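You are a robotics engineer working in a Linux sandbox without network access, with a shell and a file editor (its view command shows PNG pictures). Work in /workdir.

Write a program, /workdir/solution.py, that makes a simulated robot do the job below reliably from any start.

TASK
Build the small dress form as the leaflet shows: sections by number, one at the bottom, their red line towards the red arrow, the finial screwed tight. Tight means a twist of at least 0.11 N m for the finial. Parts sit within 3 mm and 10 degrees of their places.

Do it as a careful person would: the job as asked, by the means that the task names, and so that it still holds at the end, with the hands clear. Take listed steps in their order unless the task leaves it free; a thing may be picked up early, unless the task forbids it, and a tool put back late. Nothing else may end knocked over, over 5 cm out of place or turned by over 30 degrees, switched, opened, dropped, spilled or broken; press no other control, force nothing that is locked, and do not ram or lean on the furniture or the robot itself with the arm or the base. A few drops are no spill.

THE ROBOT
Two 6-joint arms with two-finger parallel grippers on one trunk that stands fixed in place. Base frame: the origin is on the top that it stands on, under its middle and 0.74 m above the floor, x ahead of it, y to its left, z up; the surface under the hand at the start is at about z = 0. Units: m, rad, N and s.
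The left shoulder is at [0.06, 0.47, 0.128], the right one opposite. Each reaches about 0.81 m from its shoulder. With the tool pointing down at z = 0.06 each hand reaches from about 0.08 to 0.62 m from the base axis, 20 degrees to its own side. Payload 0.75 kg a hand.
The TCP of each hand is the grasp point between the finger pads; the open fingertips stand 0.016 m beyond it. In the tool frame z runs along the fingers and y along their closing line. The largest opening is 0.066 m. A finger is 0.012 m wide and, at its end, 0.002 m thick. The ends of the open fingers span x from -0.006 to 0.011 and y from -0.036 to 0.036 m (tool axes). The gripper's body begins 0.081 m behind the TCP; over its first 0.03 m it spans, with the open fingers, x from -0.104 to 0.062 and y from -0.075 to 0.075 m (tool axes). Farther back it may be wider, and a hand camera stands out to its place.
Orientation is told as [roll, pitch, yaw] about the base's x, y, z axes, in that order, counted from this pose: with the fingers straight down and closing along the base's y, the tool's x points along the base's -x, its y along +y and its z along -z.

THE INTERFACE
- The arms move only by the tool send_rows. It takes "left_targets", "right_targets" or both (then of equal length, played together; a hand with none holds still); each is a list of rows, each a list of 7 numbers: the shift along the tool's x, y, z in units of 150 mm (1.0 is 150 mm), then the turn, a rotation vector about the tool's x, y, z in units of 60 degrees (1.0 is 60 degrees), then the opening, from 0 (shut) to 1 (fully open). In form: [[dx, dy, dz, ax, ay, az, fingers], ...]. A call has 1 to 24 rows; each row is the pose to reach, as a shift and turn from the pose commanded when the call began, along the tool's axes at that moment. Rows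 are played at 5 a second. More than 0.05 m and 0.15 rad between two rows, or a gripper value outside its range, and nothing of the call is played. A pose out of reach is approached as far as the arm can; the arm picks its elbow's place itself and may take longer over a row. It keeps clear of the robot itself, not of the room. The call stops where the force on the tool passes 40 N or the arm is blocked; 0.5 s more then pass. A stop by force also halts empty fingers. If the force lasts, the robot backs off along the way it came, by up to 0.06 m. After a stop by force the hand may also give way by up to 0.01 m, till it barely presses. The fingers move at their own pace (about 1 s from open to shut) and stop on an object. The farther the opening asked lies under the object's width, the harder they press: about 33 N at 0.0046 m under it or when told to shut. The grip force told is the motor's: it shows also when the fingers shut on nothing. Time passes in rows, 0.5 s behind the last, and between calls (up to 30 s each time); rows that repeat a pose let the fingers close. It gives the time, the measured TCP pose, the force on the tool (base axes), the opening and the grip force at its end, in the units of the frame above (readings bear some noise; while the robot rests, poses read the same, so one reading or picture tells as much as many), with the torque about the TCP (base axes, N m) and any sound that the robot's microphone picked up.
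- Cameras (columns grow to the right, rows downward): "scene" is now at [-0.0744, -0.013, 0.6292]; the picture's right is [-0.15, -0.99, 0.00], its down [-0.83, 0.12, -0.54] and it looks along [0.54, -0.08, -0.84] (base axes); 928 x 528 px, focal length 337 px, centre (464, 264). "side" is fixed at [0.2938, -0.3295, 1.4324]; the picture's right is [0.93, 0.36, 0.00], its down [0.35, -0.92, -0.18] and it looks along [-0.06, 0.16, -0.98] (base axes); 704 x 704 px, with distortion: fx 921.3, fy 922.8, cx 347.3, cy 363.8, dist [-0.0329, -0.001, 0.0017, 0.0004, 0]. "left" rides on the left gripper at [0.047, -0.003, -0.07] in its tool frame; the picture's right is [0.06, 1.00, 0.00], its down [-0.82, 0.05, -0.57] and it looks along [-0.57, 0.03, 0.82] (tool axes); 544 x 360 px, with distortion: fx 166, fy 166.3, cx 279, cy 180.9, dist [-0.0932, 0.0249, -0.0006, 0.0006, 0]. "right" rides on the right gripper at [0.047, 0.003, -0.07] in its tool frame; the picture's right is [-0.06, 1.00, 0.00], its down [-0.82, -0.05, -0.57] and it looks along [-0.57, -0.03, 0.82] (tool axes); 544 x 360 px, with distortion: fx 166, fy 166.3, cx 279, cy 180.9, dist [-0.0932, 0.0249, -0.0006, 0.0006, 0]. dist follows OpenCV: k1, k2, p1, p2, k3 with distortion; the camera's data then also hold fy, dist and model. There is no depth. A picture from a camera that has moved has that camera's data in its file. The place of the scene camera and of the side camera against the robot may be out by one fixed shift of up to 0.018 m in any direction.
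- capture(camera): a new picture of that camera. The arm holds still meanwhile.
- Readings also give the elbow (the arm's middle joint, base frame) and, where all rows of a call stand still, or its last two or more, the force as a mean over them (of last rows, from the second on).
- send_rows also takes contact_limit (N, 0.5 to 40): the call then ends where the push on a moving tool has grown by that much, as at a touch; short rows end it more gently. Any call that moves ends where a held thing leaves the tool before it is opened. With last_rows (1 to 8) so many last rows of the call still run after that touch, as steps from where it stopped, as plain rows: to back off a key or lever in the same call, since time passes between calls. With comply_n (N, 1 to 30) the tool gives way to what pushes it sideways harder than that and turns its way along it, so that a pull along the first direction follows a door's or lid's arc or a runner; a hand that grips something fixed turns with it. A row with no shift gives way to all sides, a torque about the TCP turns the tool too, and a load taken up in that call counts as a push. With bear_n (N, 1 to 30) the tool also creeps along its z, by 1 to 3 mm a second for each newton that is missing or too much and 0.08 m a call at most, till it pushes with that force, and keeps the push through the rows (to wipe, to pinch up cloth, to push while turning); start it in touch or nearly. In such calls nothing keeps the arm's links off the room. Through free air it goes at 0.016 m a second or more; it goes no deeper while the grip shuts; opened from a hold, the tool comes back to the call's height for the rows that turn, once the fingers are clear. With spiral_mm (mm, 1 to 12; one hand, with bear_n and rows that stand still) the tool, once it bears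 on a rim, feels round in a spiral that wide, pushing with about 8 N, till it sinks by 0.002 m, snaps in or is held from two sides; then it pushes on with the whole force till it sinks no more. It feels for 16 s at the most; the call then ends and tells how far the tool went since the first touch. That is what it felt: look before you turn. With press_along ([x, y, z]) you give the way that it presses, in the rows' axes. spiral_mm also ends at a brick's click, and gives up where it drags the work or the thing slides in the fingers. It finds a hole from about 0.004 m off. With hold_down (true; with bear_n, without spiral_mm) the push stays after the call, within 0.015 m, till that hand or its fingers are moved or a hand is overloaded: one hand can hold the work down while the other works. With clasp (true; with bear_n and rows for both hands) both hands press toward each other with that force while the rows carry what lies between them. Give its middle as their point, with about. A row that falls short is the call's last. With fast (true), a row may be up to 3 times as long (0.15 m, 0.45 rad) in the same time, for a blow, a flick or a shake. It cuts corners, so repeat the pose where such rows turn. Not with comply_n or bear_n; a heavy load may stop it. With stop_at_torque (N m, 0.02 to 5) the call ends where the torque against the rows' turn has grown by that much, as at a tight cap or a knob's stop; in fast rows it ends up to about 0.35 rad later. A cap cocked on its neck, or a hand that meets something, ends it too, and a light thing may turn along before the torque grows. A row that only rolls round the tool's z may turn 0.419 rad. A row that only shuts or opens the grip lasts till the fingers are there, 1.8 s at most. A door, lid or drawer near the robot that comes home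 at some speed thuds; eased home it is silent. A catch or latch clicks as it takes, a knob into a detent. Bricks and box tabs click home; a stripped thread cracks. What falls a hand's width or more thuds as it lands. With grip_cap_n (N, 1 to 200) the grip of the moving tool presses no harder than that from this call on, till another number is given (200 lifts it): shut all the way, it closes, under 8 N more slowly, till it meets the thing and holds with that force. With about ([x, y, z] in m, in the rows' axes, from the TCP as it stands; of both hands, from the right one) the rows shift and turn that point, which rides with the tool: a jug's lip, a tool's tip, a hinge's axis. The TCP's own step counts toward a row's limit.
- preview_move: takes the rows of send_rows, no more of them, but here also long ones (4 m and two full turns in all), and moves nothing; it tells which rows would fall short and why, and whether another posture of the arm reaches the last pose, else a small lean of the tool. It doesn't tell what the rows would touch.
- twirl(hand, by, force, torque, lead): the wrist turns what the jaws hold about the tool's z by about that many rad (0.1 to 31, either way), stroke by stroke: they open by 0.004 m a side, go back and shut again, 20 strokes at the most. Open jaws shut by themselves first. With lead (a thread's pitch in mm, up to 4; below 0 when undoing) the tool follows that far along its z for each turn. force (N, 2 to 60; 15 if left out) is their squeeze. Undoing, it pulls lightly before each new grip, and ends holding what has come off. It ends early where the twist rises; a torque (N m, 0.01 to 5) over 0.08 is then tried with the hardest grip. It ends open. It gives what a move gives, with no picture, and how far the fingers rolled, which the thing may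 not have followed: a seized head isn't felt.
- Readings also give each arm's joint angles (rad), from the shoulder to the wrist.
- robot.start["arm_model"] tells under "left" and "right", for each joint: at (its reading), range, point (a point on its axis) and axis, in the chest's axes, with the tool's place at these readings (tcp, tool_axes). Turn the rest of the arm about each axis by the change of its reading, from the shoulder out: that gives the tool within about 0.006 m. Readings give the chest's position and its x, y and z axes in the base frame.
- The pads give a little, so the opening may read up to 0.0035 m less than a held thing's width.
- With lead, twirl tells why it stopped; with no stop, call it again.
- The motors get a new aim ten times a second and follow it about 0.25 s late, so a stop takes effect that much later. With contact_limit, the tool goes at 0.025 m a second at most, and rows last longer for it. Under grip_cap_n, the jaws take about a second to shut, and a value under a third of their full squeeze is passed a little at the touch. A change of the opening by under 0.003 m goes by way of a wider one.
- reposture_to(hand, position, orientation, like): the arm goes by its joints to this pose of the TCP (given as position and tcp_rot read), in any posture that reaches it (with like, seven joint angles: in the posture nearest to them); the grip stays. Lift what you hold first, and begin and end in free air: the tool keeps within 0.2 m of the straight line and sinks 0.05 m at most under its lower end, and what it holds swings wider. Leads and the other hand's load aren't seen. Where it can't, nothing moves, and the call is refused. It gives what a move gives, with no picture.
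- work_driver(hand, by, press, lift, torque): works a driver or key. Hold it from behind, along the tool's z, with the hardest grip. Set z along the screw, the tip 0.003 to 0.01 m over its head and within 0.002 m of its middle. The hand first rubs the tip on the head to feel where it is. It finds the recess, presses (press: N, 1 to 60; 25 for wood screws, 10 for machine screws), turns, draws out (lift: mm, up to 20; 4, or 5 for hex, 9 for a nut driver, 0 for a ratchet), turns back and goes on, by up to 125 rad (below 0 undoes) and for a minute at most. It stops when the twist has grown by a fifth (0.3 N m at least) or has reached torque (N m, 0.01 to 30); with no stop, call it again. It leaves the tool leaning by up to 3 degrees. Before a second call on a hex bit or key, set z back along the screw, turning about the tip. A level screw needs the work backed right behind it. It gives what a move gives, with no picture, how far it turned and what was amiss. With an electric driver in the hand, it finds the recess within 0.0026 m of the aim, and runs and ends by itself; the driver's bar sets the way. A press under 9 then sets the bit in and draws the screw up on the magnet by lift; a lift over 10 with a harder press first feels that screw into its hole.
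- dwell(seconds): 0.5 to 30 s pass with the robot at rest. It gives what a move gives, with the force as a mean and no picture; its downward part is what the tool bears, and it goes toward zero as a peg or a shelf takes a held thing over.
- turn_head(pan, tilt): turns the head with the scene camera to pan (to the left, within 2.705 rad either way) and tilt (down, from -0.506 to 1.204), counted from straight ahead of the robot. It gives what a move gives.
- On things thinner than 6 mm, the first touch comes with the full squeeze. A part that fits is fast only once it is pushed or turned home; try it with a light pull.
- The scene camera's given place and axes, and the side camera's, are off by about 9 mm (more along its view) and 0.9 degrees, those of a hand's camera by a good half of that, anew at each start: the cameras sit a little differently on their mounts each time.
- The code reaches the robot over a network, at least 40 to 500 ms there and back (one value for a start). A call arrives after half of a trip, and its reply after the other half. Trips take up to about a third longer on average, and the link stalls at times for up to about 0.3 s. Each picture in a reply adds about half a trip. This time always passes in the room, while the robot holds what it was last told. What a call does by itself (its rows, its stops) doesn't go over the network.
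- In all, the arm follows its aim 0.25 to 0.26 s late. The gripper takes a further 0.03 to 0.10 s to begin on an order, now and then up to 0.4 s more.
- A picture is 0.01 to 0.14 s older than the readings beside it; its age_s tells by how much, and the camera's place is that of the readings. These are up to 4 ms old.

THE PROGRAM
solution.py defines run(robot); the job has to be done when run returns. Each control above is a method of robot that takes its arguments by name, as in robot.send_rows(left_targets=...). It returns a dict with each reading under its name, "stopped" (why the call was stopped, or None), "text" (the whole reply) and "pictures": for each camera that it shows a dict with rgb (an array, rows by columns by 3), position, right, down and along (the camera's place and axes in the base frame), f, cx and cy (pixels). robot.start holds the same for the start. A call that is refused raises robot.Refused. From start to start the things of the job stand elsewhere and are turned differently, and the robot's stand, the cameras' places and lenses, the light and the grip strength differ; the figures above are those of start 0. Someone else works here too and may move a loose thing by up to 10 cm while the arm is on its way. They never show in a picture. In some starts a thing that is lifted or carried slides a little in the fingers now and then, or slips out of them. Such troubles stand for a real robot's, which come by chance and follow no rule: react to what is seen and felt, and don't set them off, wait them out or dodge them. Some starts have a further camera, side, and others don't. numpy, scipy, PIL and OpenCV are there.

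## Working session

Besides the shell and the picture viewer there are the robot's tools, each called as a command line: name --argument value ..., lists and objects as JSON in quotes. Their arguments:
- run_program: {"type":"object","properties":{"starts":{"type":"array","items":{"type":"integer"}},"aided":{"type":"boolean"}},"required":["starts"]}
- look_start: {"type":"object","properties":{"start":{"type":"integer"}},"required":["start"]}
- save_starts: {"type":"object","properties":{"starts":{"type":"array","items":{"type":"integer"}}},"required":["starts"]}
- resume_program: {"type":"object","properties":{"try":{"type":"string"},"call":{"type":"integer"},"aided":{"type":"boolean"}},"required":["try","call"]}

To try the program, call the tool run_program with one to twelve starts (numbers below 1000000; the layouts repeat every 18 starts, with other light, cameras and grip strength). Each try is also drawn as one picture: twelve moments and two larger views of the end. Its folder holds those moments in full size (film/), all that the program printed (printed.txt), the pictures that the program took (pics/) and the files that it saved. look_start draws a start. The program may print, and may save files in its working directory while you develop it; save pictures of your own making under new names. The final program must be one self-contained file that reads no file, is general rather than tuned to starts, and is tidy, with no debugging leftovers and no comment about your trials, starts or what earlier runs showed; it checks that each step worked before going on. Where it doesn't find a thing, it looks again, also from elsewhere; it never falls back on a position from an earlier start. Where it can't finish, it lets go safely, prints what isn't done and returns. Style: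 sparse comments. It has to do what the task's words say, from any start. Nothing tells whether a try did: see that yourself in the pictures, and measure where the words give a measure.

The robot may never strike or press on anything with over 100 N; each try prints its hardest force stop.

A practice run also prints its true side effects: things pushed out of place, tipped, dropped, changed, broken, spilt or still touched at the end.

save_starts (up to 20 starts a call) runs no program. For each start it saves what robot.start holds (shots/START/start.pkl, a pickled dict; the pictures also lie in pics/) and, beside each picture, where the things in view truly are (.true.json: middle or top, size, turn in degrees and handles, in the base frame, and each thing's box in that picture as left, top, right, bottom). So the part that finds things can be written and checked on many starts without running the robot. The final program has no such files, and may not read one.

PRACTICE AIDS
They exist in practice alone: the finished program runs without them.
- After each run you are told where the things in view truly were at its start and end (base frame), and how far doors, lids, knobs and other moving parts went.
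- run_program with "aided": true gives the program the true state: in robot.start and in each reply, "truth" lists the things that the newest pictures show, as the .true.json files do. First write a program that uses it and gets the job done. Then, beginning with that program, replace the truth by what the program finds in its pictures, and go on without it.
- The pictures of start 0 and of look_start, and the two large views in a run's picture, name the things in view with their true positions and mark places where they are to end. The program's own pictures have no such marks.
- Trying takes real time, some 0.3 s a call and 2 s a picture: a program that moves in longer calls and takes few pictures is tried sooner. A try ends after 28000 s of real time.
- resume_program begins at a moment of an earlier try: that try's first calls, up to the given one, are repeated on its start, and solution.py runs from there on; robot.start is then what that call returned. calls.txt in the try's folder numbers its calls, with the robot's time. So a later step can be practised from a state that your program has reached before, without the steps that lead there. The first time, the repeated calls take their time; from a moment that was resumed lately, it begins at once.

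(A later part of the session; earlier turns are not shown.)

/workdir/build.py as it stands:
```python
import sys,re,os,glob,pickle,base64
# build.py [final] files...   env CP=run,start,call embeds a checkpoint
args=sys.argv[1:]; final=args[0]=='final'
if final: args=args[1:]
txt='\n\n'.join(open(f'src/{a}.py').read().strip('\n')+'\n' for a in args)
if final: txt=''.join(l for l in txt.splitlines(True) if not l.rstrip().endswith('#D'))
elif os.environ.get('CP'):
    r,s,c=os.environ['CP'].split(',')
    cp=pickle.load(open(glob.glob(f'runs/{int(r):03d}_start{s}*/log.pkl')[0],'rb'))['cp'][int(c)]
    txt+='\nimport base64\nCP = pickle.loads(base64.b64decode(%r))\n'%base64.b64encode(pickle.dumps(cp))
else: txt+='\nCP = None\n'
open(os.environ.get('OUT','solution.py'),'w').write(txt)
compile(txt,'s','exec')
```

```bash
cd /workdir && cp -r src old/src_037 && python3 build.py final base arm kit see plan bench job && wc solution.py && sed -n 1,490p solution.py
```

```text
 1631  9997 79641 solution.py
"""Builds the dress form: pole, spacer, sections one to seven, neck piece, finial.

All places are in the board's frame: origin on the table under the board's middle, x ahead, z up.
The grid on the board calibrates the cameras and, through them, the arms.
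"""
import contextlib
import itertools

import cv2
import numpy as np
from scipy import ndimage
from scipy.spatial.transform import Rotation

X, Y, Z = np.eye(3)
DEG = np.pi / 180
DOWN = np.diag([-1.0, 1.0, -1.0])
MAT = 0.009
BOARD = np.array([0.14, 0.43])
GRID = 0.05
MAT_COLOUR = np.array([96.0, 120.0, 97.0])


class Trouble(Exception):
    """A step did not work."""


class Stopped(Trouble):
    """A move ended early."""


class Lost(Trouble):
    """Trying again would not help."""


def rot(vector):
    return Rotation.from_rotvec(vector).as_matrix()


def rotvec(matrix):
    return Rotation.from_matrix(matrix).as_rotvec()


def norm(v):
    return np.linalg.norm(v, axis=-1)


def unit(v):
    return v / np.maximum(norm(v), 1e-12)[..., None]


def dot(a, b):
    return (a * b).sum(-1)


def wrap(value, period=2 * np.pi):
    return (value + period / 2) % period - period / 2


def ramp(value, low, high):
    return np.clip((value - low) / (high - low), 0, 1)


def blur(image, size):
    return cv2.GaussianBlur(image.astype(np.float32), (0, 0), size)


class Pose:
    def __init__(self, p=(0, 0, 0), R=np.eye(3)):
        self.p, self.R = np.array(p, float), np.array(R, float)

    def __matmul__(self, other):
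        return Pose(self(other.p), self.R @ other.R)

    def __call__(self, points):
        return np.asarray(points) @ self.R.T + self.p

    def __add__(self, step):
        """Shifted by three numbers, and turned about its own origin by three more."""
        return Pose(self.p + step[:3], rot(step[3:]) @ self.R if len(step) > 3 else self.R)

    def __sub__(self, other):
        return np.r_[self.p - other.p, rotvec(self.R @ other.R.T)]

    @property
    def inv(self):
        return Pose(-self.p @ self.R, self.R.T)

    @property
    def yaw(self):
        return np.arctan2(self.R[1, 0], self.R[0, 0])

    @property
    def tilt(self):
        return np.arccos(np.clip(self.R[2, 2], -1, 1))


def upright(p, yaw=0.0):
    return Pose(p, rot(Z * yaw))


def tool(p, heading, lean=0.0):
    """A hand pose whose fingers point down, swung towards the heading by the lean."""
    return Pose(p, rot(Z * heading) @ rot(-Y * lean) @ DOWN)


class View:
    """A picture with its camera; the colours are balanced on the green mat."""

    def __init__(self, picture, gains=None):
        self.raw = np.asarray(picture['rgb'])[..., :3].astype(np.float32)
        smooth = blur(self.raw, 1)
        lit = (smooth[..., 1] > 25) & (smooth.max(2) < 245)
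        greenness = lambda balance: lit * (np.log(smooth * balance + 8) @ [-1.2, 2, -0.8])
        if gains is None:
            gains = MAT_COLOUR / np.median(smooth[greenness(1) >= np.percentile(greenness(1), 94)], axis=0)
        for _ in range(2):
            green = greenness(gains) > 0.3
            if green.sum() > 12000:
                gains = MAT_COLOUR / np.median(smooth[green], axis=0)
        self.green = cv2.morphologyEx(green.astype(np.uint8), cv2.MORPH_CLOSE, np.ones((5, 5), np.uint8))
        self.gains, self.rgb = gains, (self.raw * gains).astype(np.float32)
        axes = np.array([picture['right'], picture['down'], picture['along']]).T
        self.told = Pose(picture['position'], rot(rotvec(axes)))
        self.pose = self.told
        self.focal = np.array([picture['f'], picture.get('fy', picture['f'])])
        self.centre = np.array([picture['cx'], picture['cy']]) - 0.5
        self.dist = np.array(picture.get('dist', np.zeros(5)), float)

    def distortion(self, x, y):
        k1, k2, p1, p2, k3 = self.dist
        r = np.minimum(x * x + y * y, 6)
        return (1 + r * (k1 + r * (k2 + r * k3)),
                2 * p1 * x * y + p2 * (r + 2 * x * x), p1 * (r + 2 * y * y) + 2 * p2 * x * y)

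    def project(self, points):
        q = (points - self.pose.p) @ self.pose.R
        depth = np.maximum(q[..., 2], 0.1 * norm(q) + 1e-9)
        x, y = q[..., 0] / depth, q[..., 1] / depth
        gain, dx, dy = self.distortion(x, y)
        return np.stack([x * gain + dx, y * gain + dy], -1) * self.focal + self.centre

    def rays(self, pixels):
        """Directions in the camera's axes."""
        u, v = np.moveaxis((pixels - self.centre) / self.focal, -1, 0)
        x, y = u, v
        for _ in range(24):
            gain, dx, dy = self.distortion(x, y)
            x, y = (x + (u - dx) / gain) / 2, (y + (v - dy) / gain) / 2
        return np.stack([x, y, np.ones_like(x)], -1)

    def on_level(self, pixels, height):
        rays = self.rays(np.asarray(pixels, float)) @ self.pose.R.T
        return self.pose.p + rays * ((height - self.pose.p[2]) / np.minimum(rays[..., 2], -1e-3))[..., None]


def grid_points(view):
    """Rays to the mat's lines, the axis that each line fixes, metres per pixel across it, and a weight."""
    mat = cv2.erode(view.green, np.ones((7, 7), np.uint8), borderValue=0)
    gy, gx = np.gradient(cv2.GaussianBlur(np.log(view.rgb.mean(2) + 10), (0, 0), 1.1))
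    (xy, xx), yy = np.gradient(gx), np.gradient(gy, axis=0)
    curve = np.hypot((xx - yy) / 2, xy) - (xx + yy) / 2
    on = (mat > 0) & (curve > 0.008)
    angle = 0.5 * np.arctan2(2 * xy[on], (xx - yy)[on]) + np.pi / 2
    across = np.c_[np.cos(angle), np.sin(angle)]
    offset = across * (0.8 * dot(np.c_[gx[on], gy[on]], across) / curve[on])[:, None]
    pixels = np.argwhere(on)[:, ::-1] + offset
    places = view.on_level(pixels, MAT)
    along = np.abs(view.on_level(pixels + across[:, ::-1] * [1, -1], MAT) - places)[:, :2]
    axis = along.argmin(1)
    scale = np.abs(view.on_level(pixels + across, MAT) - places)[np.arange(len(axis)), axis] + 1e-5
    keep = ((np.abs(offset).max(1, initial=0) < 0.52) & (along.min(1, initial=1) < 0.4 * scale) & (scale < 0.004)
            & (norm(places - view.pose.p) < max(0.5, 1.5 * view.pose.p[2])))
    return view.rays(pixels[keep]), axis[keep], scale[keep], np.minimum(curve[on][keep] / 0.02, 1)


def fit_grid(view, search=0.0):
    """The camera's pose from the mat's grid, with its information matrix, or None."""
    rays, axis, scale, weight = grid_points(view)
    if min(np.sum(axis == 0), np.sum(axis == 1)) < 30:
        return None
    origin = np.array([GRID / 2, 0])
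    index = np.arange(len(axis))

    def refine(pose):
        for width in (5, 4, 3, 2, 1.5, 1, 1, 0.7, 0.7):
            way = rays @ pose.R.T
            way = way * ((MAT - pose.p[2]) / np.minimum(way[:, 2], -1e-3))[:, None]
            miss = wrap((pose.p + way)[index, axis] - origin[axis], GRID) / scale
            normal = np.eye(3)[axis] - np.outer(way[index, axis] / way[:, 2], Z)
            slope = np.c_[normal, np.cross(way, normal)] / scale[:, None]
            trust = weight / (1 + (miss / width) ** 2) ** 2
            information = slope.T @ (slope * trust[:, None])
            pose = pose + np.linalg.solve(information + np.diag([1e4] * 3 + [1e2] * 3), -slope.T @ (trust * miss))
        return weight[np.abs(miss) < 0.8].sum() / weight.sum(), pose, information

    starts = [view.pose]
    if search:
        some = np.argsort(scale)[:len(axis) * 4 // 5:max(1, len(axis) // 400)]
        turns = rot(list(itertools.product(np.arange(-search, search + 1e-6, 2 * DEG), repeat=3))) @ view.pose.R
        way = np.einsum('kij,nj->kni', turns, rays[some])
        run = np.where(axis[some] == 0, way[..., 0], way[..., 1]) / np.maximum(-way[..., 2], 1e-3)
        found = []
        for rise in np.linspace(-0.016, 0.016, 5):
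            place = run * (view.pose.p[2] + rise - MAT) + (view.pose.p[:2] - origin)[axis[some]]
            phase = (np.exp(2j * np.pi / GRID * place) * weight[some]) @ np.eye(2)[axis[some]]
            strength = np.abs(phase).sum(1)
            for k in np.argsort(-strength)[:2]:
                shift = np.r_[-np.angle(phase[k]) * GRID / (2 * np.pi), rise]
                found.append((strength[k], Pose(view.pose.p + shift, turns[k])))
        starts += [pose for _, pose in sorted(found, key=lambda f: -f[0])[:4]]
    share, pose, information = max(map(refine, starts), key=lambda f: f[0])
    pose.p[:2] = view.pose.p[:2] + wrap(pose.p[:2] - view.pose.p[:2], GRID)
    return (pose, information) if share > 0.65 else None


def fit_board(view):
    """As fit_grid, for a camera that may be out by a whole square: the board's outline settles which."""
    fit = fit_grid(view, 8 * DEG)
    if fit is None:
        return None
    guess, view.pose = view.pose, fit[0]
    lit = view.rgb[::3, ::3].max(2) > 60
    places = view.on_level(np.argwhere(lit)[:, ::-1] * 3, MAT)[:, :2]
    green = view.green[::3, ::3][lit] > 0

    def misfit(shift):
        inside = (np.abs(places + shift[:2]) < BOARD).all(1)
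        return 5 * np.sum(green & ~inside) + np.sum(inside & ~green) + (norm(fit[0].p + shift - guess.p) / 0.005) ** 2

    shifts = [np.array([i, j, 0]) * GRID for i in (-1, 0, 1) for j in (-1, 0, 1)]
    return fit[0] + min(shifts, key=misfit), fit[1]


def find_board(view):
    """The rough pose of the robot's base in the board's frame, or None."""
    green = cv2.morphologyEx(view.green, cv2.MORPH_OPEN, np.ones((5, 5), np.uint8))
    labels, count = ndimage.label(cv2.dilate(green, np.ones((25, 25), np.uint8)))
    found = []
    for k in range(1, count + 1):
        places = view.on_level(np.argwhere((labels == k) & (green > 0))[::3, ::-1], MAT)[:, :2]
        middle, size, angle = cv2.minAreaRect(places.astype(np.float32))
        if size[0] > size[1]:
            size, angle = size[::-1], angle + 90
        found.append((norm(np.array(size) - 2 * BOARD), upright([*middle, 0], wrap(angle * DEG, np.pi)).inv))
    error, base = min(found, key=lambda f: f[0], default=(1, None))
    return base if error < 0.12 else None


OPEN = 0.066
PAD = Pose([0.0035, 0, 0.008])
DEAD_BAND = np.array([2, 9, 6, 3, 3, 3]) / 1000


class Arm:
    """One arm: its kinematics, its calibration against the board, and its moves."""

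    def __init__(self, robot, name, base):
        self.robot, self.name, self.base = robot, name, base
        self.side = 1 if name == 'left' else -1
        model = robot.start['arm_model'][name]
        shoulder, elbow, wrist, tcp = np.array([model['point'][k] for k in (1, 3, 5)] + [model['tcp']])
        self.shoulder = base(shoulder + robot.start['chest position'])
        self.lengths = norm(elbow - shoulder), norm(wrist - elbow), norm(tcp - wrist)
        self.limits = np.array(model['range'])[[0, 1, 3, 4, 5, 6]]
        outward = unit((wrist - shoulder) * [1, 1, 0])
        self.crook = np.arctan2((elbow - shoulder) @ outward, (elbow - shoulder)[2]) - model['at'][1]
        self.home = tool([*self.shoulder[:2] + [0.24, 0.03 * self.side], 0.22], -self.side * 45 * DEG)
        self.take(robot.start)
        self.aim, self.lead = self.read, np.zeros(6)
        self.opening = 1.0
        self.load = self.in_hand = self.first_gap = None
        self.mount = self.read.inv @ base @ View(robot.start['pictures'][name]).told
        self.evidence = np.eye(self.sensitivity(self.read, self.read.p).shape[1])
        self.moments = np.zeros(len(self.evidence))
        self.errors = np.zeros(len(self.evidence))
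        self.local = self.read.p, np.zeros(6)
        self.gains = None

    def take(self, reply):
        get = lambda key: np.array(reply[f'{self.name}_{key}'], float)
        self.read = self.base @ Pose(get('position'), Rotation.from_euler('xyz', get('tcp_rot')).as_matrix() @ DOWN)
        self.force, self.torque, self.gap = get('force'), get('torque'), float(get('finger_gap'))
        self.reply = reply

    def chain(self, q):
        """Elbow, wrist, TCP, the forearm's axes and the tool's axes, for one or many joint sets."""
        q = np.asarray(q)
        upper = Rotation.from_euler('ZY', np.stack([q[..., 0], q[..., 1] + self.crook], -1))
        fore = Rotation.from_euler('ZY', np.stack([q[..., 0], q[..., 1] + q[..., 2]], -1))
        hand = fore * Rotation.from_euler('ZYZ', q[..., 3:])
        elbow = self.shoulder + upper.apply(Z * self.lengths[0])
        wrist = elbow + fore.apply(Z * self.lengths[1])
        return elbow, wrist, wrist + hand.apply(Z * self.lengths[2]), fore.as_matrix(), hand.as_matrix()

    def joints(self, pose):
        a, b, c = self.lengths
        way = pose.p - c * pose.R[:, 2] - self.shoulder
        bend = np.arccos(np.clip((way @ way - a * a - b * b) / (2 * a * b), -1, 1))
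        rise = np.arctan2(norm(way[:2]), way[2]) - np.arctan2(b * np.sin(bend), a + b * np.cos(bend))
        heading = np.arctan2(way[1], way[0])
        m = (rot(Z * heading) @ rot(Y * (rise + bend))).T @ pose.R
        return np.array([heading, rise - self.crook, bend + self.crook, np.arctan2(m[1, 2], m[0, 2]),
                         np.arccos(np.clip(m[2, 2], -1, 1)), np.arctan2(m[2, 1], -m[2, 0])])

    def slack(self, read):
        """How far the joints stay from their ends and from straight, in radians."""
        q = self.joints(read)
        return min((q - self.limits[:, 0]).min(), (self.limits[:, 1] - q).min(), q[2] - self.crook - 0.25, q[4] - 0.2)

    def axes(self, q):
        elbow, wrist, _, fore, hand = self.chain(q)
        bend = fore @ rot(Z * q[3])[:, 1]
        return (np.array([self.shoulder, self.shoulder, elbow, wrist, wrist, wrist]),
                np.array([Z, fore[:, 1], fore[:, 1], fore[:, 2], bend, hand[:, 2]]))

    def sensitivity(self, read, point):
        """How the camera's mount, the base, joint offsets and sag each shift and turn a point of the hand."""
        at, axes = self.axes(self.joints(read))
        jacobian = np.c_[np.cross(axes, point - at), axes].T
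        masses = (at[2], 0.9, 2), (at[3], 0.6, 3), ((at[3] + read.p) / 2, 0.7, 5)
        load = sum(dot(np.cross(c - at, -9.8 * m * Z), axes) * (np.arange(6) < n) for c, m, n in masses)
        return np.c_[np.kron(np.diag([0.004, 0.007]), read.R), np.eye(6)[:, :3] * [0.02, 0.02, 0.0005],
                     0.035 * jacobian, 0.004 * (jacobian * load)[:, 1:5]]

    def true_for(self, read):
        place, rest = self.local
        near = np.exp(-(norm(read.p - place) / 0.15) ** 2)
        return read + (self.sensitivity(read, read.p)[:, 6:] @ self.errors[6:] + near * rest)

    def reading_for(self, pose):
        read = pose
        for _ in range(2):
            read = read + (pose - self.true_for(read))
        return read

    @property
    def pose(self):
        return self.true_for(self.read)

    @property
    def parked(self):
        return norm(self.pose.p - self.home.p) < 0.05

    @property
    def held(self):
        return self.pose @ self.in_hand

    @property
    def holding(self):
        return self.load is not None and 0.8 * self.load.width - 0.002 < self.gap < self.load.width + 0.002

    @property
    def eye(self):
        """The camera in the tool's frame."""
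        return self.mount + self.errors[:6] * np.repeat([0.004, 0.007], 3)

    def look(self, picture=None, unsure=False):
        """A view from the hand; where it shows the grid, the calibration learns from it."""
        view = View(picture or self.robot.capture(camera=self.name)['pictures'][self.name], self.gains)
        self.gains = view.gains
        self.local = self.read.p, np.zeros(6)
        view.pose = self.pose @ self.eye
        unsure = unsure or not self.moments.any()
        fit = fit_board(view) if unsure else fit_grid(view, 2 * DEG)
        view.fitted = fit is not None and (unsure or norm(fit[0].p - view.pose.p) < 0.015)
        if view.fitted:
            if norm(fit[0].p - view.pose.p) > 0.7 * GRID:
                self.evidence, self.moments = np.eye(len(self.errors)), 0 * self.errors
            doubt = np.linalg.inv(fit[1] + np.eye(6))
            play = np.diag([0.0007] * 3 + [0.003] * 3) ** 2
            slope = self.sensitivity(self.read, (self.read @ self.mount).p)
            weighted = slope.T @ np.linalg.inv(doubt + play)
            surprise = fit[0] - self.pose @ self.eye
            self.moments += weighted @ (surprise + slope @ self.errors)
            self.evidence += weighted @ slope
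            self.errors = np.linalg.solve(self.evidence, self.moments)
            rest = play @ np.linalg.solve(doubt + play, fit[0] - self.pose @ self.eye)
            self.local = self.read.p, (self.pose @ self.eye + rest) @ self.eye.inv - self.pose
        view.pose = self.pose @ self.eye
        return view

    def steer_by(self, view, part):
        """Where the grid is out of sight, a part seen from elsewhere tells where the hand is."""
        quality, seen = fit_edges([(view, part.outline)], part.pose, [0.005, 0.005, 0.003, 0, 0, 0])
        if quality > 0.4:
            self.local = self.read.p, part.pose - seen
            view.pose = self.pose @ self.eye

    def rows(self, aims):
        rows, turn = [], np.zeros(3)
        for aim in aims:
            step = self.aim.inv @ aim
            short = rotvec(step.R)
            turn = min(short, short - 2 * np.pi * unit(short), key=lambda way: norm(way - turn))
            rows.append([*map(float, np.r_[step.p / 0.15, turn / (60 * DEG), self.opening])])
        return {f'{self.name}_targets': rows}

    def poses(self, q):
        _, _, places, _, axes = self.chain(q)
        return list(map(Pose, places, axes))

    def send(self, aims, **options):
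        step = aims[0] - self.aim
        if norm(step[:3]) > 0.045 or norm(step[3:]) > 0.14:
            aims = [self.aim + step / 2, *aims]
        for first in range(0, len(aims), 24):
            batch = aims[first:first + 24]
            try:
                self.take(self.robot.send_rows(**self.rows(batch), **options))
            except self.robot.Refused as refusal:
                self.relax()
                raise Trouble(f'a move was refused ({refusal})')
            self.aim = batch[-1]
            if self.reply['stopped'] or 'out of reach' in self.reply['text']:
                self.aim, self.lead = self.read, np.zeros(6)
                raise Stopped(f'the {self.name} arm stopped short ({self.reply["stopped"] or "out of reach"})')

    def follow(self, path, rest=3, free=True, **options):
        """Moves through joint sets, the aim leading each joint by its friction's dead band."""
        at, aims = self.joints(self.read), []
        for q in path:
            moves = np.abs(q - at) > 0.002
            self.lead = np.where(moves, np.sign(q - at) * DEAD_BAND, self.lead)
            at = np.where(moves, q, at)
            aims.append(q + self.lead)
        self.send(self.poses(aims + aims[-1:] * rest), **options)
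        if free:
            self.relax()

    def relax(self):
        """In free air, what is left between aim and reading is sag, and later moves keep it."""
        self.aim = self.poses([self.joints(self.read) + self.lead])[0]

    def path(self, poses, speed):
        at, path = self.read, []
        for pose in poses:
            step = self.reading_for(pose) - at
            count = int(max(norm(step[:3]) / (0.2 * speed), norm(step[3:]) / 0.1)) + 1
            path += [self.joints(at + step * (k + 1) / count) for k in range(count)]
            at = at + step
        return path

    def line(self, *poses, speed=0.1, **options):
        self.follow(self.path(poses, speed), **options)

    def settle(self, pose, within=0.001, frame=Pose(), way=-Z):
        """Comes at a pose anew, every joint turning as it will further along the way, till a frame of the hand is there."""
        self.relax()
        for _ in range(4):
            miss = pose - self.pose @ frame
            if norm(np.cross(miss[:3], way)) < within and abs(miss[:3] @ way) < 0.0025 and norm(miss[3:]) < DEG:
                break
            goal = (pose + np.clip(-0.3 * miss, -0.0004, 0.0004)) @ frame.inv
            q, onward = [self.joints(self.reading_for(goal + way * gone)) for gone in (0, 0.01)]
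            back = q - onward - np.sign(onward - q) * DEAD_BAND
            self.follow([q + back * share for share in (1, 1, 0.7, 0.4, 0.15, 0)])

    def sweep(self, route, **options):
        self.follow(self.spaced(route), **options)

    def reaches(self, route, poses):
        """Whether the robot would play a route and some poses after it without meeting itself."""
        path = self.spaced(route)
        aims = self.poses(path[::-len(path) // 16][::-1]) + [self.reading_for(pose) for pose in poses]
        return f'{self.name} hand would fall short' not in self.robot.preview_move(**self.rows(aims))['text']

    def spaced(self, route):
        q = np.vstack([np.linspace(a, b, 400) for a, b in zip(route, route[1:])])
        _, _, places, _, axes = self.chain(q)
        turns = norm(rotvec(axes[1:] @ axes[:-1].transpose(0, 2, 1)))
        cost = np.r_[0, np.cumsum(np.maximum(norm(np.diff(places, axis=0)) / 0.033, turns / 0.1))]
        stops = np.linspace(0, cost[-1], int(cost[-1]) + 2)[1:]
        return q[np.searchsorted(cost, stops - 1e-9)]

    def grip(self, width, **options):
        self.opening = float(np.clip(width / OPEN, 0, 1))
        with contextlib.suppress(Stopped):
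            self.send([self.aim] * 2, **options)


POLE, HOLDER, FOOT, SOCKET = 0.247, 0.035, 0.034, 0.023
PITCH, THREAD = 0.001, 0.006
WOOD, CLOTH, BROWN, HOLE, INK, PLAIN = range(6)
DIGITS = {
    1: [(12.8, 4.2), (18, 6.9), (18, -6.9), (12.5, -6.9), (22.8, -6.9)],
    2: [(12.7, 3.6), (14.2, 5.9), (17.2, 6.4), (20.2, 5.4), (20.9, 2.9), (18.7, -0.6), (14.7, -3.6), (12.7, -7),
        (22.2, -7)],
    3: [(12.8, 4.4), (17.1, 6.6), (20.8, 4.7), (19.8, 1.2), (15.8, 0.2), (20.3, -1), (21.1, -4.3), (17.3, -6.6),
        (12.5, -4.3)],
    4: [(23.8, -3.4), (12.5, -3.4), (20.3, 7.3), (20.3, -7.5)],
```

```bash
cd /workdir && sed -n 490,980p solution.py
```

```text
    4: [(23.8, -3.4), (12.5, -3.4), (20.3, 7.3), (20.3, -7.5)],
    5: [(21.6, 6.5), (13.8, 6.5), (13.3, 0.2), (17.8, 1.4), (21.1, -0.8), (20.8, -4.8), (17.1, -6.5), (12.8, -4.3)],
    6: [(21.7, 4.5), (18.3, 6.6), (14.5, 4.2), (13.7, -1.8), (15.5, -6), (19, -6.6), (21.7, -3.8), (20.8, 0.2),
        (18, 1), (14.5, -0.8)],
    7: [(8.2, 2.4), (14.2, 2.4), (10.5, -2.6)],
}


def trace(corners, count):
    """Evenly spaced points along a line of corners, with their tangents."""
    corners = np.array(corners, float)
    gone = np.r_[0, np.cumsum(norm(np.diff(corners, axis=0)))]
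    at = (np.arange(count) + 0.5) * gone[-1] / count
    index = np.searchsorted(gone, at) - 1
    tangents = unit(np.diff(corners, axis=0))[index]
    return corners[index] + tangents * (at - gone[index])[:, None], tangents


def square(half, centre, count):
    return trace([centre + [x * half, y * half, 0] for x, y in ((1, 1), (-1, 1), (-1, -1), (1, -1), (1, 1))], count)


def edges(eye, groups):
    """An outline as points, tangents and kinds, from groups of (points, tangents, a point inside, kind)."""
    return (np.vstack([points for points, *_ in groups]),
            np.vstack([t * np.sign(dot(np.cross(t, p - inner), eye - p))[:, None] for p, t, inner, _ in groups]),
            np.concatenate([np.full(len(points), kind) for points, *_, kind in groups]))


class Part:
    """A piece of the kit, with its origin half way up its hole and its red line towards -y.

    Its rings are (height, half length, back, front) or (height, radius), in mm.
    """

    def __init__(self, name, side, rings, digit=None, bore=0, hold=13, squeeze=200):
        self.name, self.side, self.digit, self.bore, self.squeeze = name, side, digit, bore / 1000, squeeze
        self.rings = np.array([ring + ring[-1:] * (4 - len(ring)) for ring in rings]) / 1000
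        self.height = self.rings[-1, 0]
        self.reach, back, front = self.rings[:, 1:].max(0)
        self.width = back + front
        self.gap = np.clip(self.width + 0.02, 0.045, OPEN)
        self.hold = np.array([0, (back - front) / 2, hold / 1000 - self.height / 2])
        self.mark = Z * self.height / 2 * bool(digit)
        angle = np.linspace(0, 2 * np.pi, 48, endpoint=False)
        self.circle = np.c_[np.cos(angle), np.sin(angle), 0 * angle]
        x, y, _ = self.circle.T / np.linalg.norm(self.circle, 2.4 if digit else 2, axis=1)
        self.mesh = np.array([np.c_[x * half, y * np.where(y > 0, back, front), 0 * x + z - self.height / 2]
                              for z, half, back, front in self.rings])
        self.cloud = self.mesh[[0, len(rings) // 2, -1], ::4].reshape(-1, 3)
        self.pose, self.last_seen, self.views, self.mirages = None, None, [], []

    def found_at(self, pose):
        """Where both ends look alike, a lying part counts as toppled from where it stood, or off the board."""
        last = self.last_seen or Pose([*np.clip(pose.p[:2], 0.02 - BOARD, BOARD - 0.02), 0])
        upward = Z + (last.R[:, 2] if last.tilt > 0.8 else unit((pose.p - last.p) * [1, 1, 0]))
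        self.pose = self.last_seen = pose @ Pose(R=DOWN) if self.bore and pose.R[:, 2] @ upward < 0 else pose

    def outline(self, eye):
        mesh, top = self.mesh, Z * self.height / 2
        around = unit(np.roll(mesh, -1, 1) - np.roll(mesh, 1, 1))
        up = np.diff(mesh, axis=0)
        facing = dot(np.cross(around[1:] + around[:-1], up), eye - mesh[1:]) > 0
        seen = np.vstack([np.full(48, eye[2] < -top[2]), facing, np.full(48, eye[2] > top[2])])
        rims = seen[1:] != seen[:-1]
        flanks = facing & ~(np.roll(facing, 1, 1) & np.roll(facing, -1, 1))
        groups = [(*trace([p, p + step], int(norm(step) / self.reach * 7) + 1), 0 * top, self.side)
                  for p, step in zip(mesh[:-1][flanks], up[flanks])]
        if eye[2] > top[2] and self.digit:
            rims[-1] = False
            digit = [top + [x / 1000, y / 1000, 0] for x, y in DIGITS[self.digit]]
            groups += [(mesh[-1], around[-1], top, WOOD), (*square(0.006, top, 24), top, HOLE),
                       (*trace(digit, 30), top, INK)]
        if (abs(eye[2]) if self.bore else -eye[2]) > top[2] + 0.2 * norm(eye) and not self.digit:
            end, centre = (-1, top) if eye[2] > 0 else (0, -top)
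            groups.append((mesh[end][~rims[end]], around[end][~rims[end]], centre, PLAIN))
            groups += [(self.circle[::2] * self.bore / 2 + centre, around[0, ::2], centre, HOLE)] * bool(self.bore)
        groups.append((mesh[rims], around[rims], 0 * top, self.side))
        return edges(eye, groups)


def kit():
    """The parts in the leaflet's order."""
    faces = [(40, 28, 25), (42.5, 30.5, 26.7), (39, 26, 25.7), (31, 20, 22), (33, 20.7, 23.5), (38.5, 24, 33.2),
             (42.5, 25, 26), (17.7, 16, 14.5)]
    bulges = {7: [(8, 45, 24, 24), (15, 36, 20, 20)]}
    grips = {5: dict(hold=18), 7: dict(hold=10, squeeze=16)}
    sections = [Part(f'section {k}', CLOTH, [(0, *faces[k - 1]), *bulges.get(k, []), (22, *faces[k])], k,
                     **grips.get(k, {})) for k in DIGITS]
    return [Part('pole', PLAIN, [(0, 5), (POLE * 500, 5), (POLE * 1000, 5)], hold=58),
            Part('spacer', BROWN, [(0, 15), (8, 13.5), (32, 13.5), (40, 15)], bore=16, hold=22), *sections,
            Part('neck piece', CLOTH, [(0, 13.5), (18, 12.5)], bore=15, hold=12),
            Part('finial', BROWN, [(0, 12.7), (11, 11.7), (17, 13.2), (23, 13.5), (28, 11.5), (32, 5)], hold=20)]


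def shank(eye, low, high, count=40):
    """The edges of a stretch of the pole; heights count from its lower end."""
    corners = sorted((np.array([x, y, 0]) for x in (-0.005, 0.005) for y in (-0.005, 0.005)),
                     key=lambda c: np.cross(eye, c)[2] / dot(eye[:2] - c[:2], eye[:2]))[::3]
    stud = 0.003 * unit(np.cross(Z, eye))
    groups = []
    for corner, side in zip(corners, (-stud, stud)):
        line = [corner + (side - corner) * ramp(z, 0.228, 0.236) + Z * z for z in np.linspace(low, high, 60)]
        groups.append((*trace(line, count), Z * low, PLAIN))
    return groups


def pole_edges(low, high):
    def outline(eye):
        across = 0.004 * unit(np.cross(Z, eye))
        lower_end = [(*trace([across, -across], 12), Z, PLAIN)]
        return edges(eye, shank(eye, max(low, 0.003), high) + ([] if low else lower_end))
    return outline


def holder_edges(eye):
    """The block on the board with the pole in it; the origin is the pole's lower end."""
    middle = Z * HOLDER / 2
    faces = [sign * half for half in (0.015 * X, 0.015 * Y, middle) for sign in (1, -1)]
    groups = shank(eye, HOLDER + 0.02, 0.15, 24)
    for seen, unseen in itertools.product(faces, repeat=2):
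        if seen @ unseen == 0 and seen @ (eye - middle - seen) > 0 > unseen @ (eye - middle - unseen):
            along = 0.015 * unit(np.cross(seen, unseen))
            groups.append((*trace(middle + seen + unseen + [along, -along], 10), middle, WOOD))
    return edges(eye, groups)


def foot_edges(eye, bare=True):
    """The foot's rim, arrow, socket and boss; the origin is the socket's mouth, and the arrow points along -y."""
    rim, tangents = trace([[0.068 * np.cos(a), 0.068 * np.sin(a), -0.0325] for a in np.linspace(0, 2 * np.pi, 90)], 48)
    used = rim @ unit(eye * [1, 1, 0]) > -0.03
    arrow = np.array([(-9, -27, -22), (0, -57, -23), (9, -27, -22)]) / 1000
    socket = [(*square(0.0052, 0 * Z, 24), 0 * Z, HOLE), (*square(0.016, 0 * Z, 24), 0 * Z, PLAIN)]
    return edges(eye, [(rim[used], tangents[used], -0.0325 * Z, PLAIN), (*trace(arrow, 24), arrow.mean(0), PLAIN),
                       *socket * bare])


def sample(image, pixels):
    pixels = np.asarray(pixels, np.float32)
    values = cv2.remap(image, pixels.reshape(-1, pixels.shape[-2], 2), None, cv2.INTER_CUBIC)
    return np.maximum(values, 0).reshape(pixels.shape[:-1] + image.shape[2:])


def contrast(a, b):
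    """From 0 to 1, how much two colours differ."""
    change = np.log((a + 40) / (b + 40))
    size = norm(2.5 * change - 1.5 * change.mean(-1, keepdims=True))
    return size / (size + 0.3)


def likeness(view, colours):
    """How much the colours are like the wood, the cloth and the brown of the parts, allowing for over-exposure."""
    r, g, b = np.moveaxis(np.log(colours + 8), -1, 0)
    clipped = ramp(colours / view.gains, 238, 250)
    r = r + clipped[..., 0] * np.maximum(g + 0.6 * (g - b) - r, 0)
    red, warm = colours[..., 0], r - b
    return np.array([ramp(warm + 0.3 * clipped[..., 1], 0.42, 0.56) * ramp(red, 60, 100) * ramp(r - g, 0.5, 0.36),
                     ramp(warm, 0.37, 0.3) * ramp(r - g, -0.1, -0.03) * ramp(warm + red / 1200, 0.1, 0.18),
                     np.maximum(ramp(warm, 0.2, 0.45) * ramp(red, 110, 80), ramp(warm - 1.55 * (g - b), 0.04, 0.08))])


def evidence(view, pose, outline, reach, count):
    """How much an edge of the right kind shows at shifts of up to reach metres across each point of an outline."""
    points, tangents, kinds = outline(pose.inv(view.pose.p))
    pixels = view.project(pose(points))
    across = unit(view.project(pose(points + 1e-4 * tangents)) - pixels)[:, ::-1] * [1, -1]
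    zoom = view.focal[0] / np.median(norm(pose(points) - view.pose.p))
    shifts = np.linspace(-reach, reach, count) * zoom
    deep = max(1.7, 0.0025 * zoom)
    far_in, near_in, on, near_out, far_out = [sample(view.rgb, pixels[:, None] + across[:, None] * (shifts + k)[:, None])
                                              for k in (-deep, -0.9, 0, 0.9, deep)]
    table = contrast(near_in, near_out)
    for kind in set(kinds):
        mine = kinds == kind
        inside, outside = far_in[mine], far_out[mine]
        if kind <= BROWN:
            table[mine] *= (0.25 + 0.75 * likeness(view, inside)[kind]) * (1 - 0.6 * likeness(view, outside)[kind])
        elif kind == HOLE:
            table[mine] *= near_in[mine, :, 0] < near_out[mine, :, 0]
        elif kind == INK:
            darker = np.log((np.sqrt(inside * outside)[..., 0] + 20) / (on[mine, :, 0] + 20))
            table[mine] = darker / (np.abs(darker) + 0.25)
    return table * (np.minimum(far_in, far_out).sum(-1) > 0), points, across / (shifts[1] - shifts[0])


def fit_edges(sights, pose, spread, scopes=(1.0, 0.4)):
    """Moves a model till its edges lie on those of the pictures; gives how well it fits, and the pose.

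    A sight is a view and the function that gives the model's outline.
    """
    random = np.random.default_rng(0)
    first, spread = pose, np.array(spread, float)
    for scope in scopes:
        tables, slopes = [], []
        for view, outline in sights:
            table, points, across = evidence(view, pose, outline, scope * (0.004 + 2.5 * max(*spread[:3], 0.002)), 101)
            shifted = np.array([view.project((pose + step / 100)(points)) for step in np.diag(spread)])
            slopes.append(100 * dot(shifted - view.project(pose(points)), across))
            tables.append(table)
        table, slope = np.vstack(tables), np.hstack(slopes)
        table[:, [0, -1]] = 0
        moved = (pose - first) / np.maximum(spread, 1e-3)
        middle, cover = np.zeros(6), np.eye(6) * scope ** 2
        for _ in range(16):
            steps = random.multivariate_normal(middle, cover, 400)
            fits = table[np.arange(len(table)), np.clip(steps @ slope + 50.5, 0, 100).astype(int)].mean(1)
            fits -= 0.002 * norm(steps + moved) ** 2
            best = steps[np.argsort(-fits)[:24]]
            middle, cover = best.mean(0), 0.2 * cover + 0.8 * (best - middle).T @ (best - middle) / len(best)
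        pose = pose + middle * spread
    return fits.max(), pose


def rough_fit(sights, pose, reach):
    return np.mean([evidence(view, pose, outline, reach, 5)[0].max(1).mean() for view, outline in sights])


def fit_held(sights, pose, spread, pad, step):
    """As fit_edges, for a thing between the finger pads, where it may have slid, or swung about the closing line."""
    slides = np.linspace(-0.012, 0.012, 5)
    poses = [pad @ Pose([x, 0, z], rot(Y * swing * DEG)) @ pad.inv @ pose
             for swing in range(-60, 61, step) for x in slides for z in slides]
    poses.sort(key=lambda other: -rough_fit(sights, other, 0.003))
    kept = fit_edges(sights, pose, spread)
    slipped = max((fit_edges(sights, other, spread) for other in poses[:4]), key=lambda fit: fit[0])
    return slipped if slipped[0] > kept[0] + 0.02 else kept


def peaks(view, level, strength):
    """The places on a level where a function of the picture, seen from above in steps of 2 mm, is strongest."""
    places = np.stack(np.meshgrid(np.arange(-0.4, 0.4, 0.002), np.arange(-0.7, 0.7, 0.002), [level]), -1)[:, :, 0]
    value = strength(sample(view.rgb, view.project(places)))
    found = (value == ndimage.maximum_filter(value, 21)) & (value > 0.3)
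    found &= norm(places - view.pose.p) < 3 * view.pose.p[2] + 0.1
    middles = []
    for row, column in np.argwhere(found)[np.argsort(-value[found])]:
        near = np.s_[max(row - 16, 0):row + 17, max(column - 16, 0):column + 17]
        labels = ndimage.label(value[near] > 0.7 * value[row, column])[0]
        middles.append(places[near][labels == labels[min(row, 16), min(column, 16)]].mean(0))
    return middles


def find_fixture(view, outline, turn, poses):
    """The best of some rough upright poses of an outline, fitted, or None."""
    poses = sorted(poses, key=lambda pose: -rough_fit([(view, outline)], pose, 0.003))
    fits = [fit_edges([(view, outline)], pose, [0.004, 0.004, 0, 0, 0, turn]) for pose in poses[:4]]
    quality, pose = max(fits, key=lambda fit: fit[0], default=(0, None))
    return pose if quality > 0.33 else None


def find_foot(view):
    def arrow(colours):
        red, green = colours[..., 0], colours[..., 1]
        return blur(ramp(red / (green + 8), 1.45, 1.85) * (red > 120), 2) * blur(green < 135, 8)
    return find_fixture(view, foot_edges, 0.1, [upright(spot, yaw * DEG) @ Pose([0, 0.035, 0.022])
                                                for spot in peaks(view, MAT + FOOT - 0.022, arrow)[:4]
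                                                for yaw in range(0, 360, 10)])


def find_holder(view):
    def block(colours):
        wood = likeness(view, colours)[WOOD]
        return 2 * (blur(wood, 4) - blur(wood, 12))
    return find_fixture(view, holder_edges, 0, [upright(spot + [x, y, -HOLDER / 2])
                                                for spot in peaks(view, MAT + HOLDER / 2, block) if floor(spot)
                                                for x in np.linspace(-0.012, 0.012, 5) for y in (-0.005, 0, 0.005)])


def find_leaflet(view, brightness):
    """The ends of the leaflet's lower edge, or None."""
    white = (blur(view.raw, 1) > np.minimum(brightness / view.gains, 248)).all(2).astype(np.uint8)
    labels, count = ndimage.label(cv2.morphologyEx(white, cv2.MORPH_CLOSE, np.ones((9, 9), np.uint8)))
    sizes = np.bincount(labels.ravel(), white.ravel())
    if sizes.max() < 3000:
        return None
    places = view.on_level(np.argwhere(labels == sizes.argmax())[:, ::-1], 0)
    outward = max(rot(np.outer(np.arange(-15, 16) * DEG, Z))[:, :, 0],
                  key=lambda way: np.sum(places @ way < (places @ way).min() + 0.01))
    edge = places[places @ outward < (places @ outward).min() + 0.015]
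    ends = edge[[edge[:, 1].argmin(), edge[:, 1].argmax()]] - 0.01 * outward
    return list(ends) if 0.4 < norm(ends[1] - ends[0]) < 0.47 else None


def spots(view, part):
    """Places, on a level through the part, where a picture may show a part of its sort."""
    def holed(colours):
        red = colours[..., 0] + 10
        dark = 1 - blur(red, 1.6) / cv2.morphologyEx(red, cv2.MORPH_CLOSE, np.ones((11, 11)))
        return 2.5 * dark * blur(likeness(view, colours)[WOOD if part.digit else CLOTH] * (red > 110), 4)

    def lump(colours):
        like = likeness(view, colours)[part.side] * ramp(colours[..., 0] / (colours[..., 1] + 8), 2.1, 1.7)
        return np.maximum(2 * (blur(like, 4) - blur(like, 12)), 2 * holed(colours) * (part.side == CLOTH))
    return peaks(view, 0.031, holed) if part.digit else peaks(view, 0.02, lump)


def rests(part, axes, eye, spot):
    """The ways in which a part seen at a spot may rest: on the board, on the table, or across the edge."""
    points = part.mesh.reshape(-1, 3) @ axes.T
    depth = -points[:, 2].min()
    axis = np.argmax(np.abs(spot[:2]) - BOARD)
    out = np.eye(3)[axis] * np.sign(spot[axis])
    extent = (points[points[:, 2] < 0.002 - depth] @ out).max()
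    slope = MAT / max(extent + max(spot @ out - BOARD[axis], 0.004), 0.015)
    for height, tilt, least, most in ((MAT, 0, -1, 0.005), (0, 0, extent - 0.005, 1),
                                      (slope * extent, np.arctan(slope), -0.005, extent + 0.003)):
        rest = Pose(Z * (height + depth), rot(np.cross(Z, out) * tilt) @ axes)
        rest += eye + (spot - eye) * (rest(part.mark) - eye)[2] / (spot - eye)[2] - rest(part.mark)
        if least < rest.p @ out - BOARD[axis] < most:
            yield rest


def refit(views, part, pose, doubt):
    """The fit of a resting part near a pose; odd ways of resting count a little less."""
    askew = abs(wrap(pose.tilt, np.pi / 2)) > 3 * DEG
    spread = [doubt, doubt] + ([0.0015, 0.07, 0.07] if askew else [0.0004, 0.008, 0.008]) + [doubt * 40]
    quality, pose = fit_edges([(view, part.outline) for view in views], pose, spread)
    return quality - 0.015 * askew - 0.015 * (pose.tilt > 0.8), pose


def match(views, part, spot, least=0.3):
    """The best fit of a part at a spot of the first view, as (quality, pose)."""
    if part.digit:
        turns = rot(np.outer(np.arange(0, 360, 15) * DEG, Z))
    else:
        turns = [np.eye(3), *rot(np.outer(np.arange(0, 180 if part.bore else 360, 30) * DEG, Z)) @ rot(Y * np.pi / 2)]
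    rough = [(rough_fit([(view, part.outline) for view in views], rest, 0.002), rest)
             for axes in turns for rest in rests(part, axes, views[0].pose.p, spot)]
    poses = [pose for quality, pose in sorted(rough, key=lambda fit: -fit[0]) if quality > least * 0.7]
    chosen = [pose for pose in poses if pose.tilt < 0.8][:3] + [pose for pose in poses if pose.tilt > 0.8][:5]
    return max((refit(views, part, pose, 0.004) for pose in chosen), key=lambda fit: fit[0], default=(0, None))


def find_parts(view, parts, taken):
    """Those of the parts that a picture shows beside some known obstacles, as {part: (quality, pose)}."""
    places, fits, found = {}, [], {}
    for part in parts:
        sort = bool(part.digit), part.side
        if sort not in places:
            places[sort] = [spot for spot in spots(view, part)
                            if distance(np.linspace(spot - 0.004 * Z, view.pose.p, 80)[:40], taken).min() > -0.003][:24]
        fits += [(*match([view], part, spot), part) for spot in places[sort]
                 if sum(norm(spot - mirage) < 0.03 for mirage in part.mirages) < 2]
    for quality, pose, part in sorted(fits, key=lambda fit: -fit[0] - 0.1 * bool(fit[2].digit)):
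        if quality > 0.3 and part not in found and all(
                norm(pose.p - other.p) > 0.45 * (part.width + rival.width) for rival, (_, other) in found.items()):
            found[part] = quality, pose
    return found


def find_strays(view, taken):
    """Obstacles for whatever covers the mat besides the known ones."""
    places = np.array(list(itertools.product(np.linspace(-0.13, 0.13, 19), np.linspace(-0.42, 0.42, 59), [MAT])))
    places = places[sample(blur(1 - view.green, 2), view.project(places)) > 0.9]
    sight = np.linspace(places, view.pose.p, 160)[:80]
    return [post(place, place, 0.01, 0.035) for place in places[distance(sight, taken).min(0) > 0.005]]


def block(*spans):
    return np.array(list(itertools.product(*[np.linspace(a, b, int((b - a) / 18) + 2) for a, b in spans]))) / 1000


HAND = np.vstack([block((-20, 20), (-75, 75), (-110, -81)), block((35, 62), (-14, 14), (-100, -73)),
                  block((-105, -88), (-21, 21), (-130, -96)), block((-80, -30), (-21, 21), (-140, -105)),
                  block((-35, 35), (-40, 40), (-190, -120))])
FINGER = np.array([(x, y, z) for z in range(16, -80, -12) for y in (0, 7 - z / 4)
                   for x in (-5 + z / 6, 13 - z / 3.5)]) / 1000


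def post(a, b, radius, top):
    """An obstacle: all that lies within a radius of a level segment and below a top."""
    return [*a[:2], *b[:2], radius, top]


def distance(points, posts):
    """From each point to the nearest obstacle."""
    least = np.full(points.shape[:-1], 1.0)
    for ax, ay, bx, by, radius, top in posts:
        x, y, u, v = points[..., 0] - ax, points[..., 1] - ay, bx - ax, by - ay
        share = np.clip((x * u + y * v) / (u * u + v * v + 1e-9), 0, 1)
        least = np.minimum(least, np.maximum(np.hypot(x - share * u, y - share * v) - radius, points[..., 2] - top))
    return least


def footprint(part, pose):
    points = pose(part.cloud)
    middle = points.mean(0)
    axes = np.linalg.svd((points - middle)[:, :2], full_matrices=False)[2]
    long, short = np.abs((points - middle)[:, :2] @ axes.T).max(0)
    half = axes[0] * max(long - short, 0)
    return post(middle[:2] - half, middle[:2] + half, short + 0.002, points[:, 2].max())


def slope(right, left):
    """The leaflet as obstacles, from the ends of its lower edge."""
    along = unit(np.subtract(left, right))
    back = np.cross(along, Z)
    return [post(right + 0.02 * along + back * depth, left - 0.02 * along + back * depth, 0.03, top)
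            for depth, top in zip(np.linspace(0.03, 0.16, 6), np.minimum(np.arange(1, 7) * 0.054, 0.27))]


def pedestal(arm):
    """The room round an arm's own base that the robot keeps its hand out of."""
    return [post(arm.shoulder, arm.shoulder, 0.115, 0.085), post(arm.shoulder, arm.shoulder, 0.065, 0.175)]


def floor(points):
    return np.where((np.abs(points[..., :2]) < BOARD).all(-1), MAT, 0.0)


def hand_points(gap):
    finger = FINGER + Y * gap / 2
    return np.vstack([HAND, finger, finger * [1, -1, 1]])


def off_floor(pose):
    """A hand pose, raised as far as needed for the open fingertips to clear the board and the table."""
    tips = pose(block((-2, 8.5), (-35, 35), (16, 16)))
    return pose + Z * max((floor(tips) - tips[:, 2]).max() + 0.0005, 0)


def clearance(arm, q, posts, gap=OPEN, carried=None, ground=0.01):
    """The room around the arm for each joint set; the table counts as farther off by ground."""
    elbow, wrist, tcp, _, axes = arm.chain(np.atleast_2d(q))
    cloud = hand_points(gap) if carried is None else np.vstack([hand_points(gap), carried])
    points = np.einsum('kij,nj->kni', axes, cloud) + tcp[:, None]
    links = np.concatenate([np.linspace(elbow, wrist, 10, axis=1), (elbow + arm.shoulder)[:, None] / 2], 1)
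    return np.min([distance(points, posts).min(1), (points[..., 2] - floor(points)).min(1) + ground,
                   distance(links, posts).min(1) - 0.04,
                   distance(points, pedestal(arm)).min(1) + 0.015], axis=0)


def passable(arm, poses, posts, gap=OPEN):
    """The least room along a row of nearby poses; below zero where the joints cannot follow it."""
    for read in map(arm.reading_for, poses):
        if arm.slack(read) < 0.03 or distance(read(hand_points(gap)), pedestal(arm)).min() < 0:
            return -1.0
    q = np.array([arm.joints(pose) for pose in poses])
    return clearance(arm, q, posts, gap).min() if np.abs(np.diff(q, axis=0)).max(initial=0) < 1.5 else -1.0


def route(arm, goal, posts):
    """Joint sets that lead to a true pose with room to spare."""
    start, end = arm.joints(arm.pose), arm.joints(goal)
    carried = arm.load and arm.in_hand(arm.load.cloud)
    room = lambda q: clearance(arm, q, posts, arm.gap, carried, 0.0)
    first, last = room([start, end])
    pace = np.array([0.4, 0.4, 0.35, 0.15, 0.2, 0.1])

    def lifted(pose, rise, pull):
        return arm.joints(pose + (Z * rise + (arm.shoulder - pose.p) * [pull, pull, 0]))

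    def shortfall(stops):
        q = np.vstack([np.linspace(a, b, int(norm((b - a) * pace) / 0.015) + 2) for a, b in zip(stops, stops[1:])])
        gone = np.r_[0, np.cumsum(norm(np.diff(q, axis=0) * pace))]
        wanted = np.minimum(np.minimum(first + 0.1 * gone, last + 0.1 * (gone[-1] - gone)) - 0.003, 0.025)
        return (wanted - room(q)).max()

    random = np.random.default_rng(0)
    routes = [[start, end]]
    for _ in range(150):
        a, b = [lifted(pose, random.uniform(0, 0.2), random.uniform(-0.1, 0.5)) for pose in (arm.pose, goal)]
        between = a + (b - a) * random.uniform(0, 1, 6)
        stops = [[a], [b], [a, b], [between], [a, between, b]][random.integers(5)]
        if all((q > arm.limits[:, 0] + 0.15).all() and (q < arm.limits[:, 1] - 0.15).all()
               and q[2] > arm.crook + 0.35 and q[4] > 0.3 for q in stops):
            routes.append([start, *stops, end])
    best = 0.015, None
    for stops in sorted(routes, key=lambda stops: norm(np.diff(stops, axis=0) * pace).sum()):
        best = min(best, (shortfall(stops), stops), key=lambda b: b[0])
        if best[0] <= 0:
            break
    if best[1] is None:
        raise Trouble(f'there is no free way for the {arm.name} arm')
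    shifts = np.linspace(arm.joints(arm.read) - start, arm.joints(arm.reading_for(goal)) - end, len(best[1]))
    return best[1] + shifts


def raised(pose, rise):
    return pose + Z * rise


def apart(a, b):
    """How far two poses differ, a radian counting as 6 cm."""
    return norm((a - b) * np.repeat([1, 0.06], 3))


def alike(part, pose, before):
    """The pose of a part; a round one is turned about its axis to lie as near as it can to an earlier pose."""
    normal = np.cross(before.R[:, 2], pose.R[:, 2])
    swing = rot(unit(normal) * np.arctan2(norm(normal), before.R[:, 2] @ pose.R[:, 2]))
```

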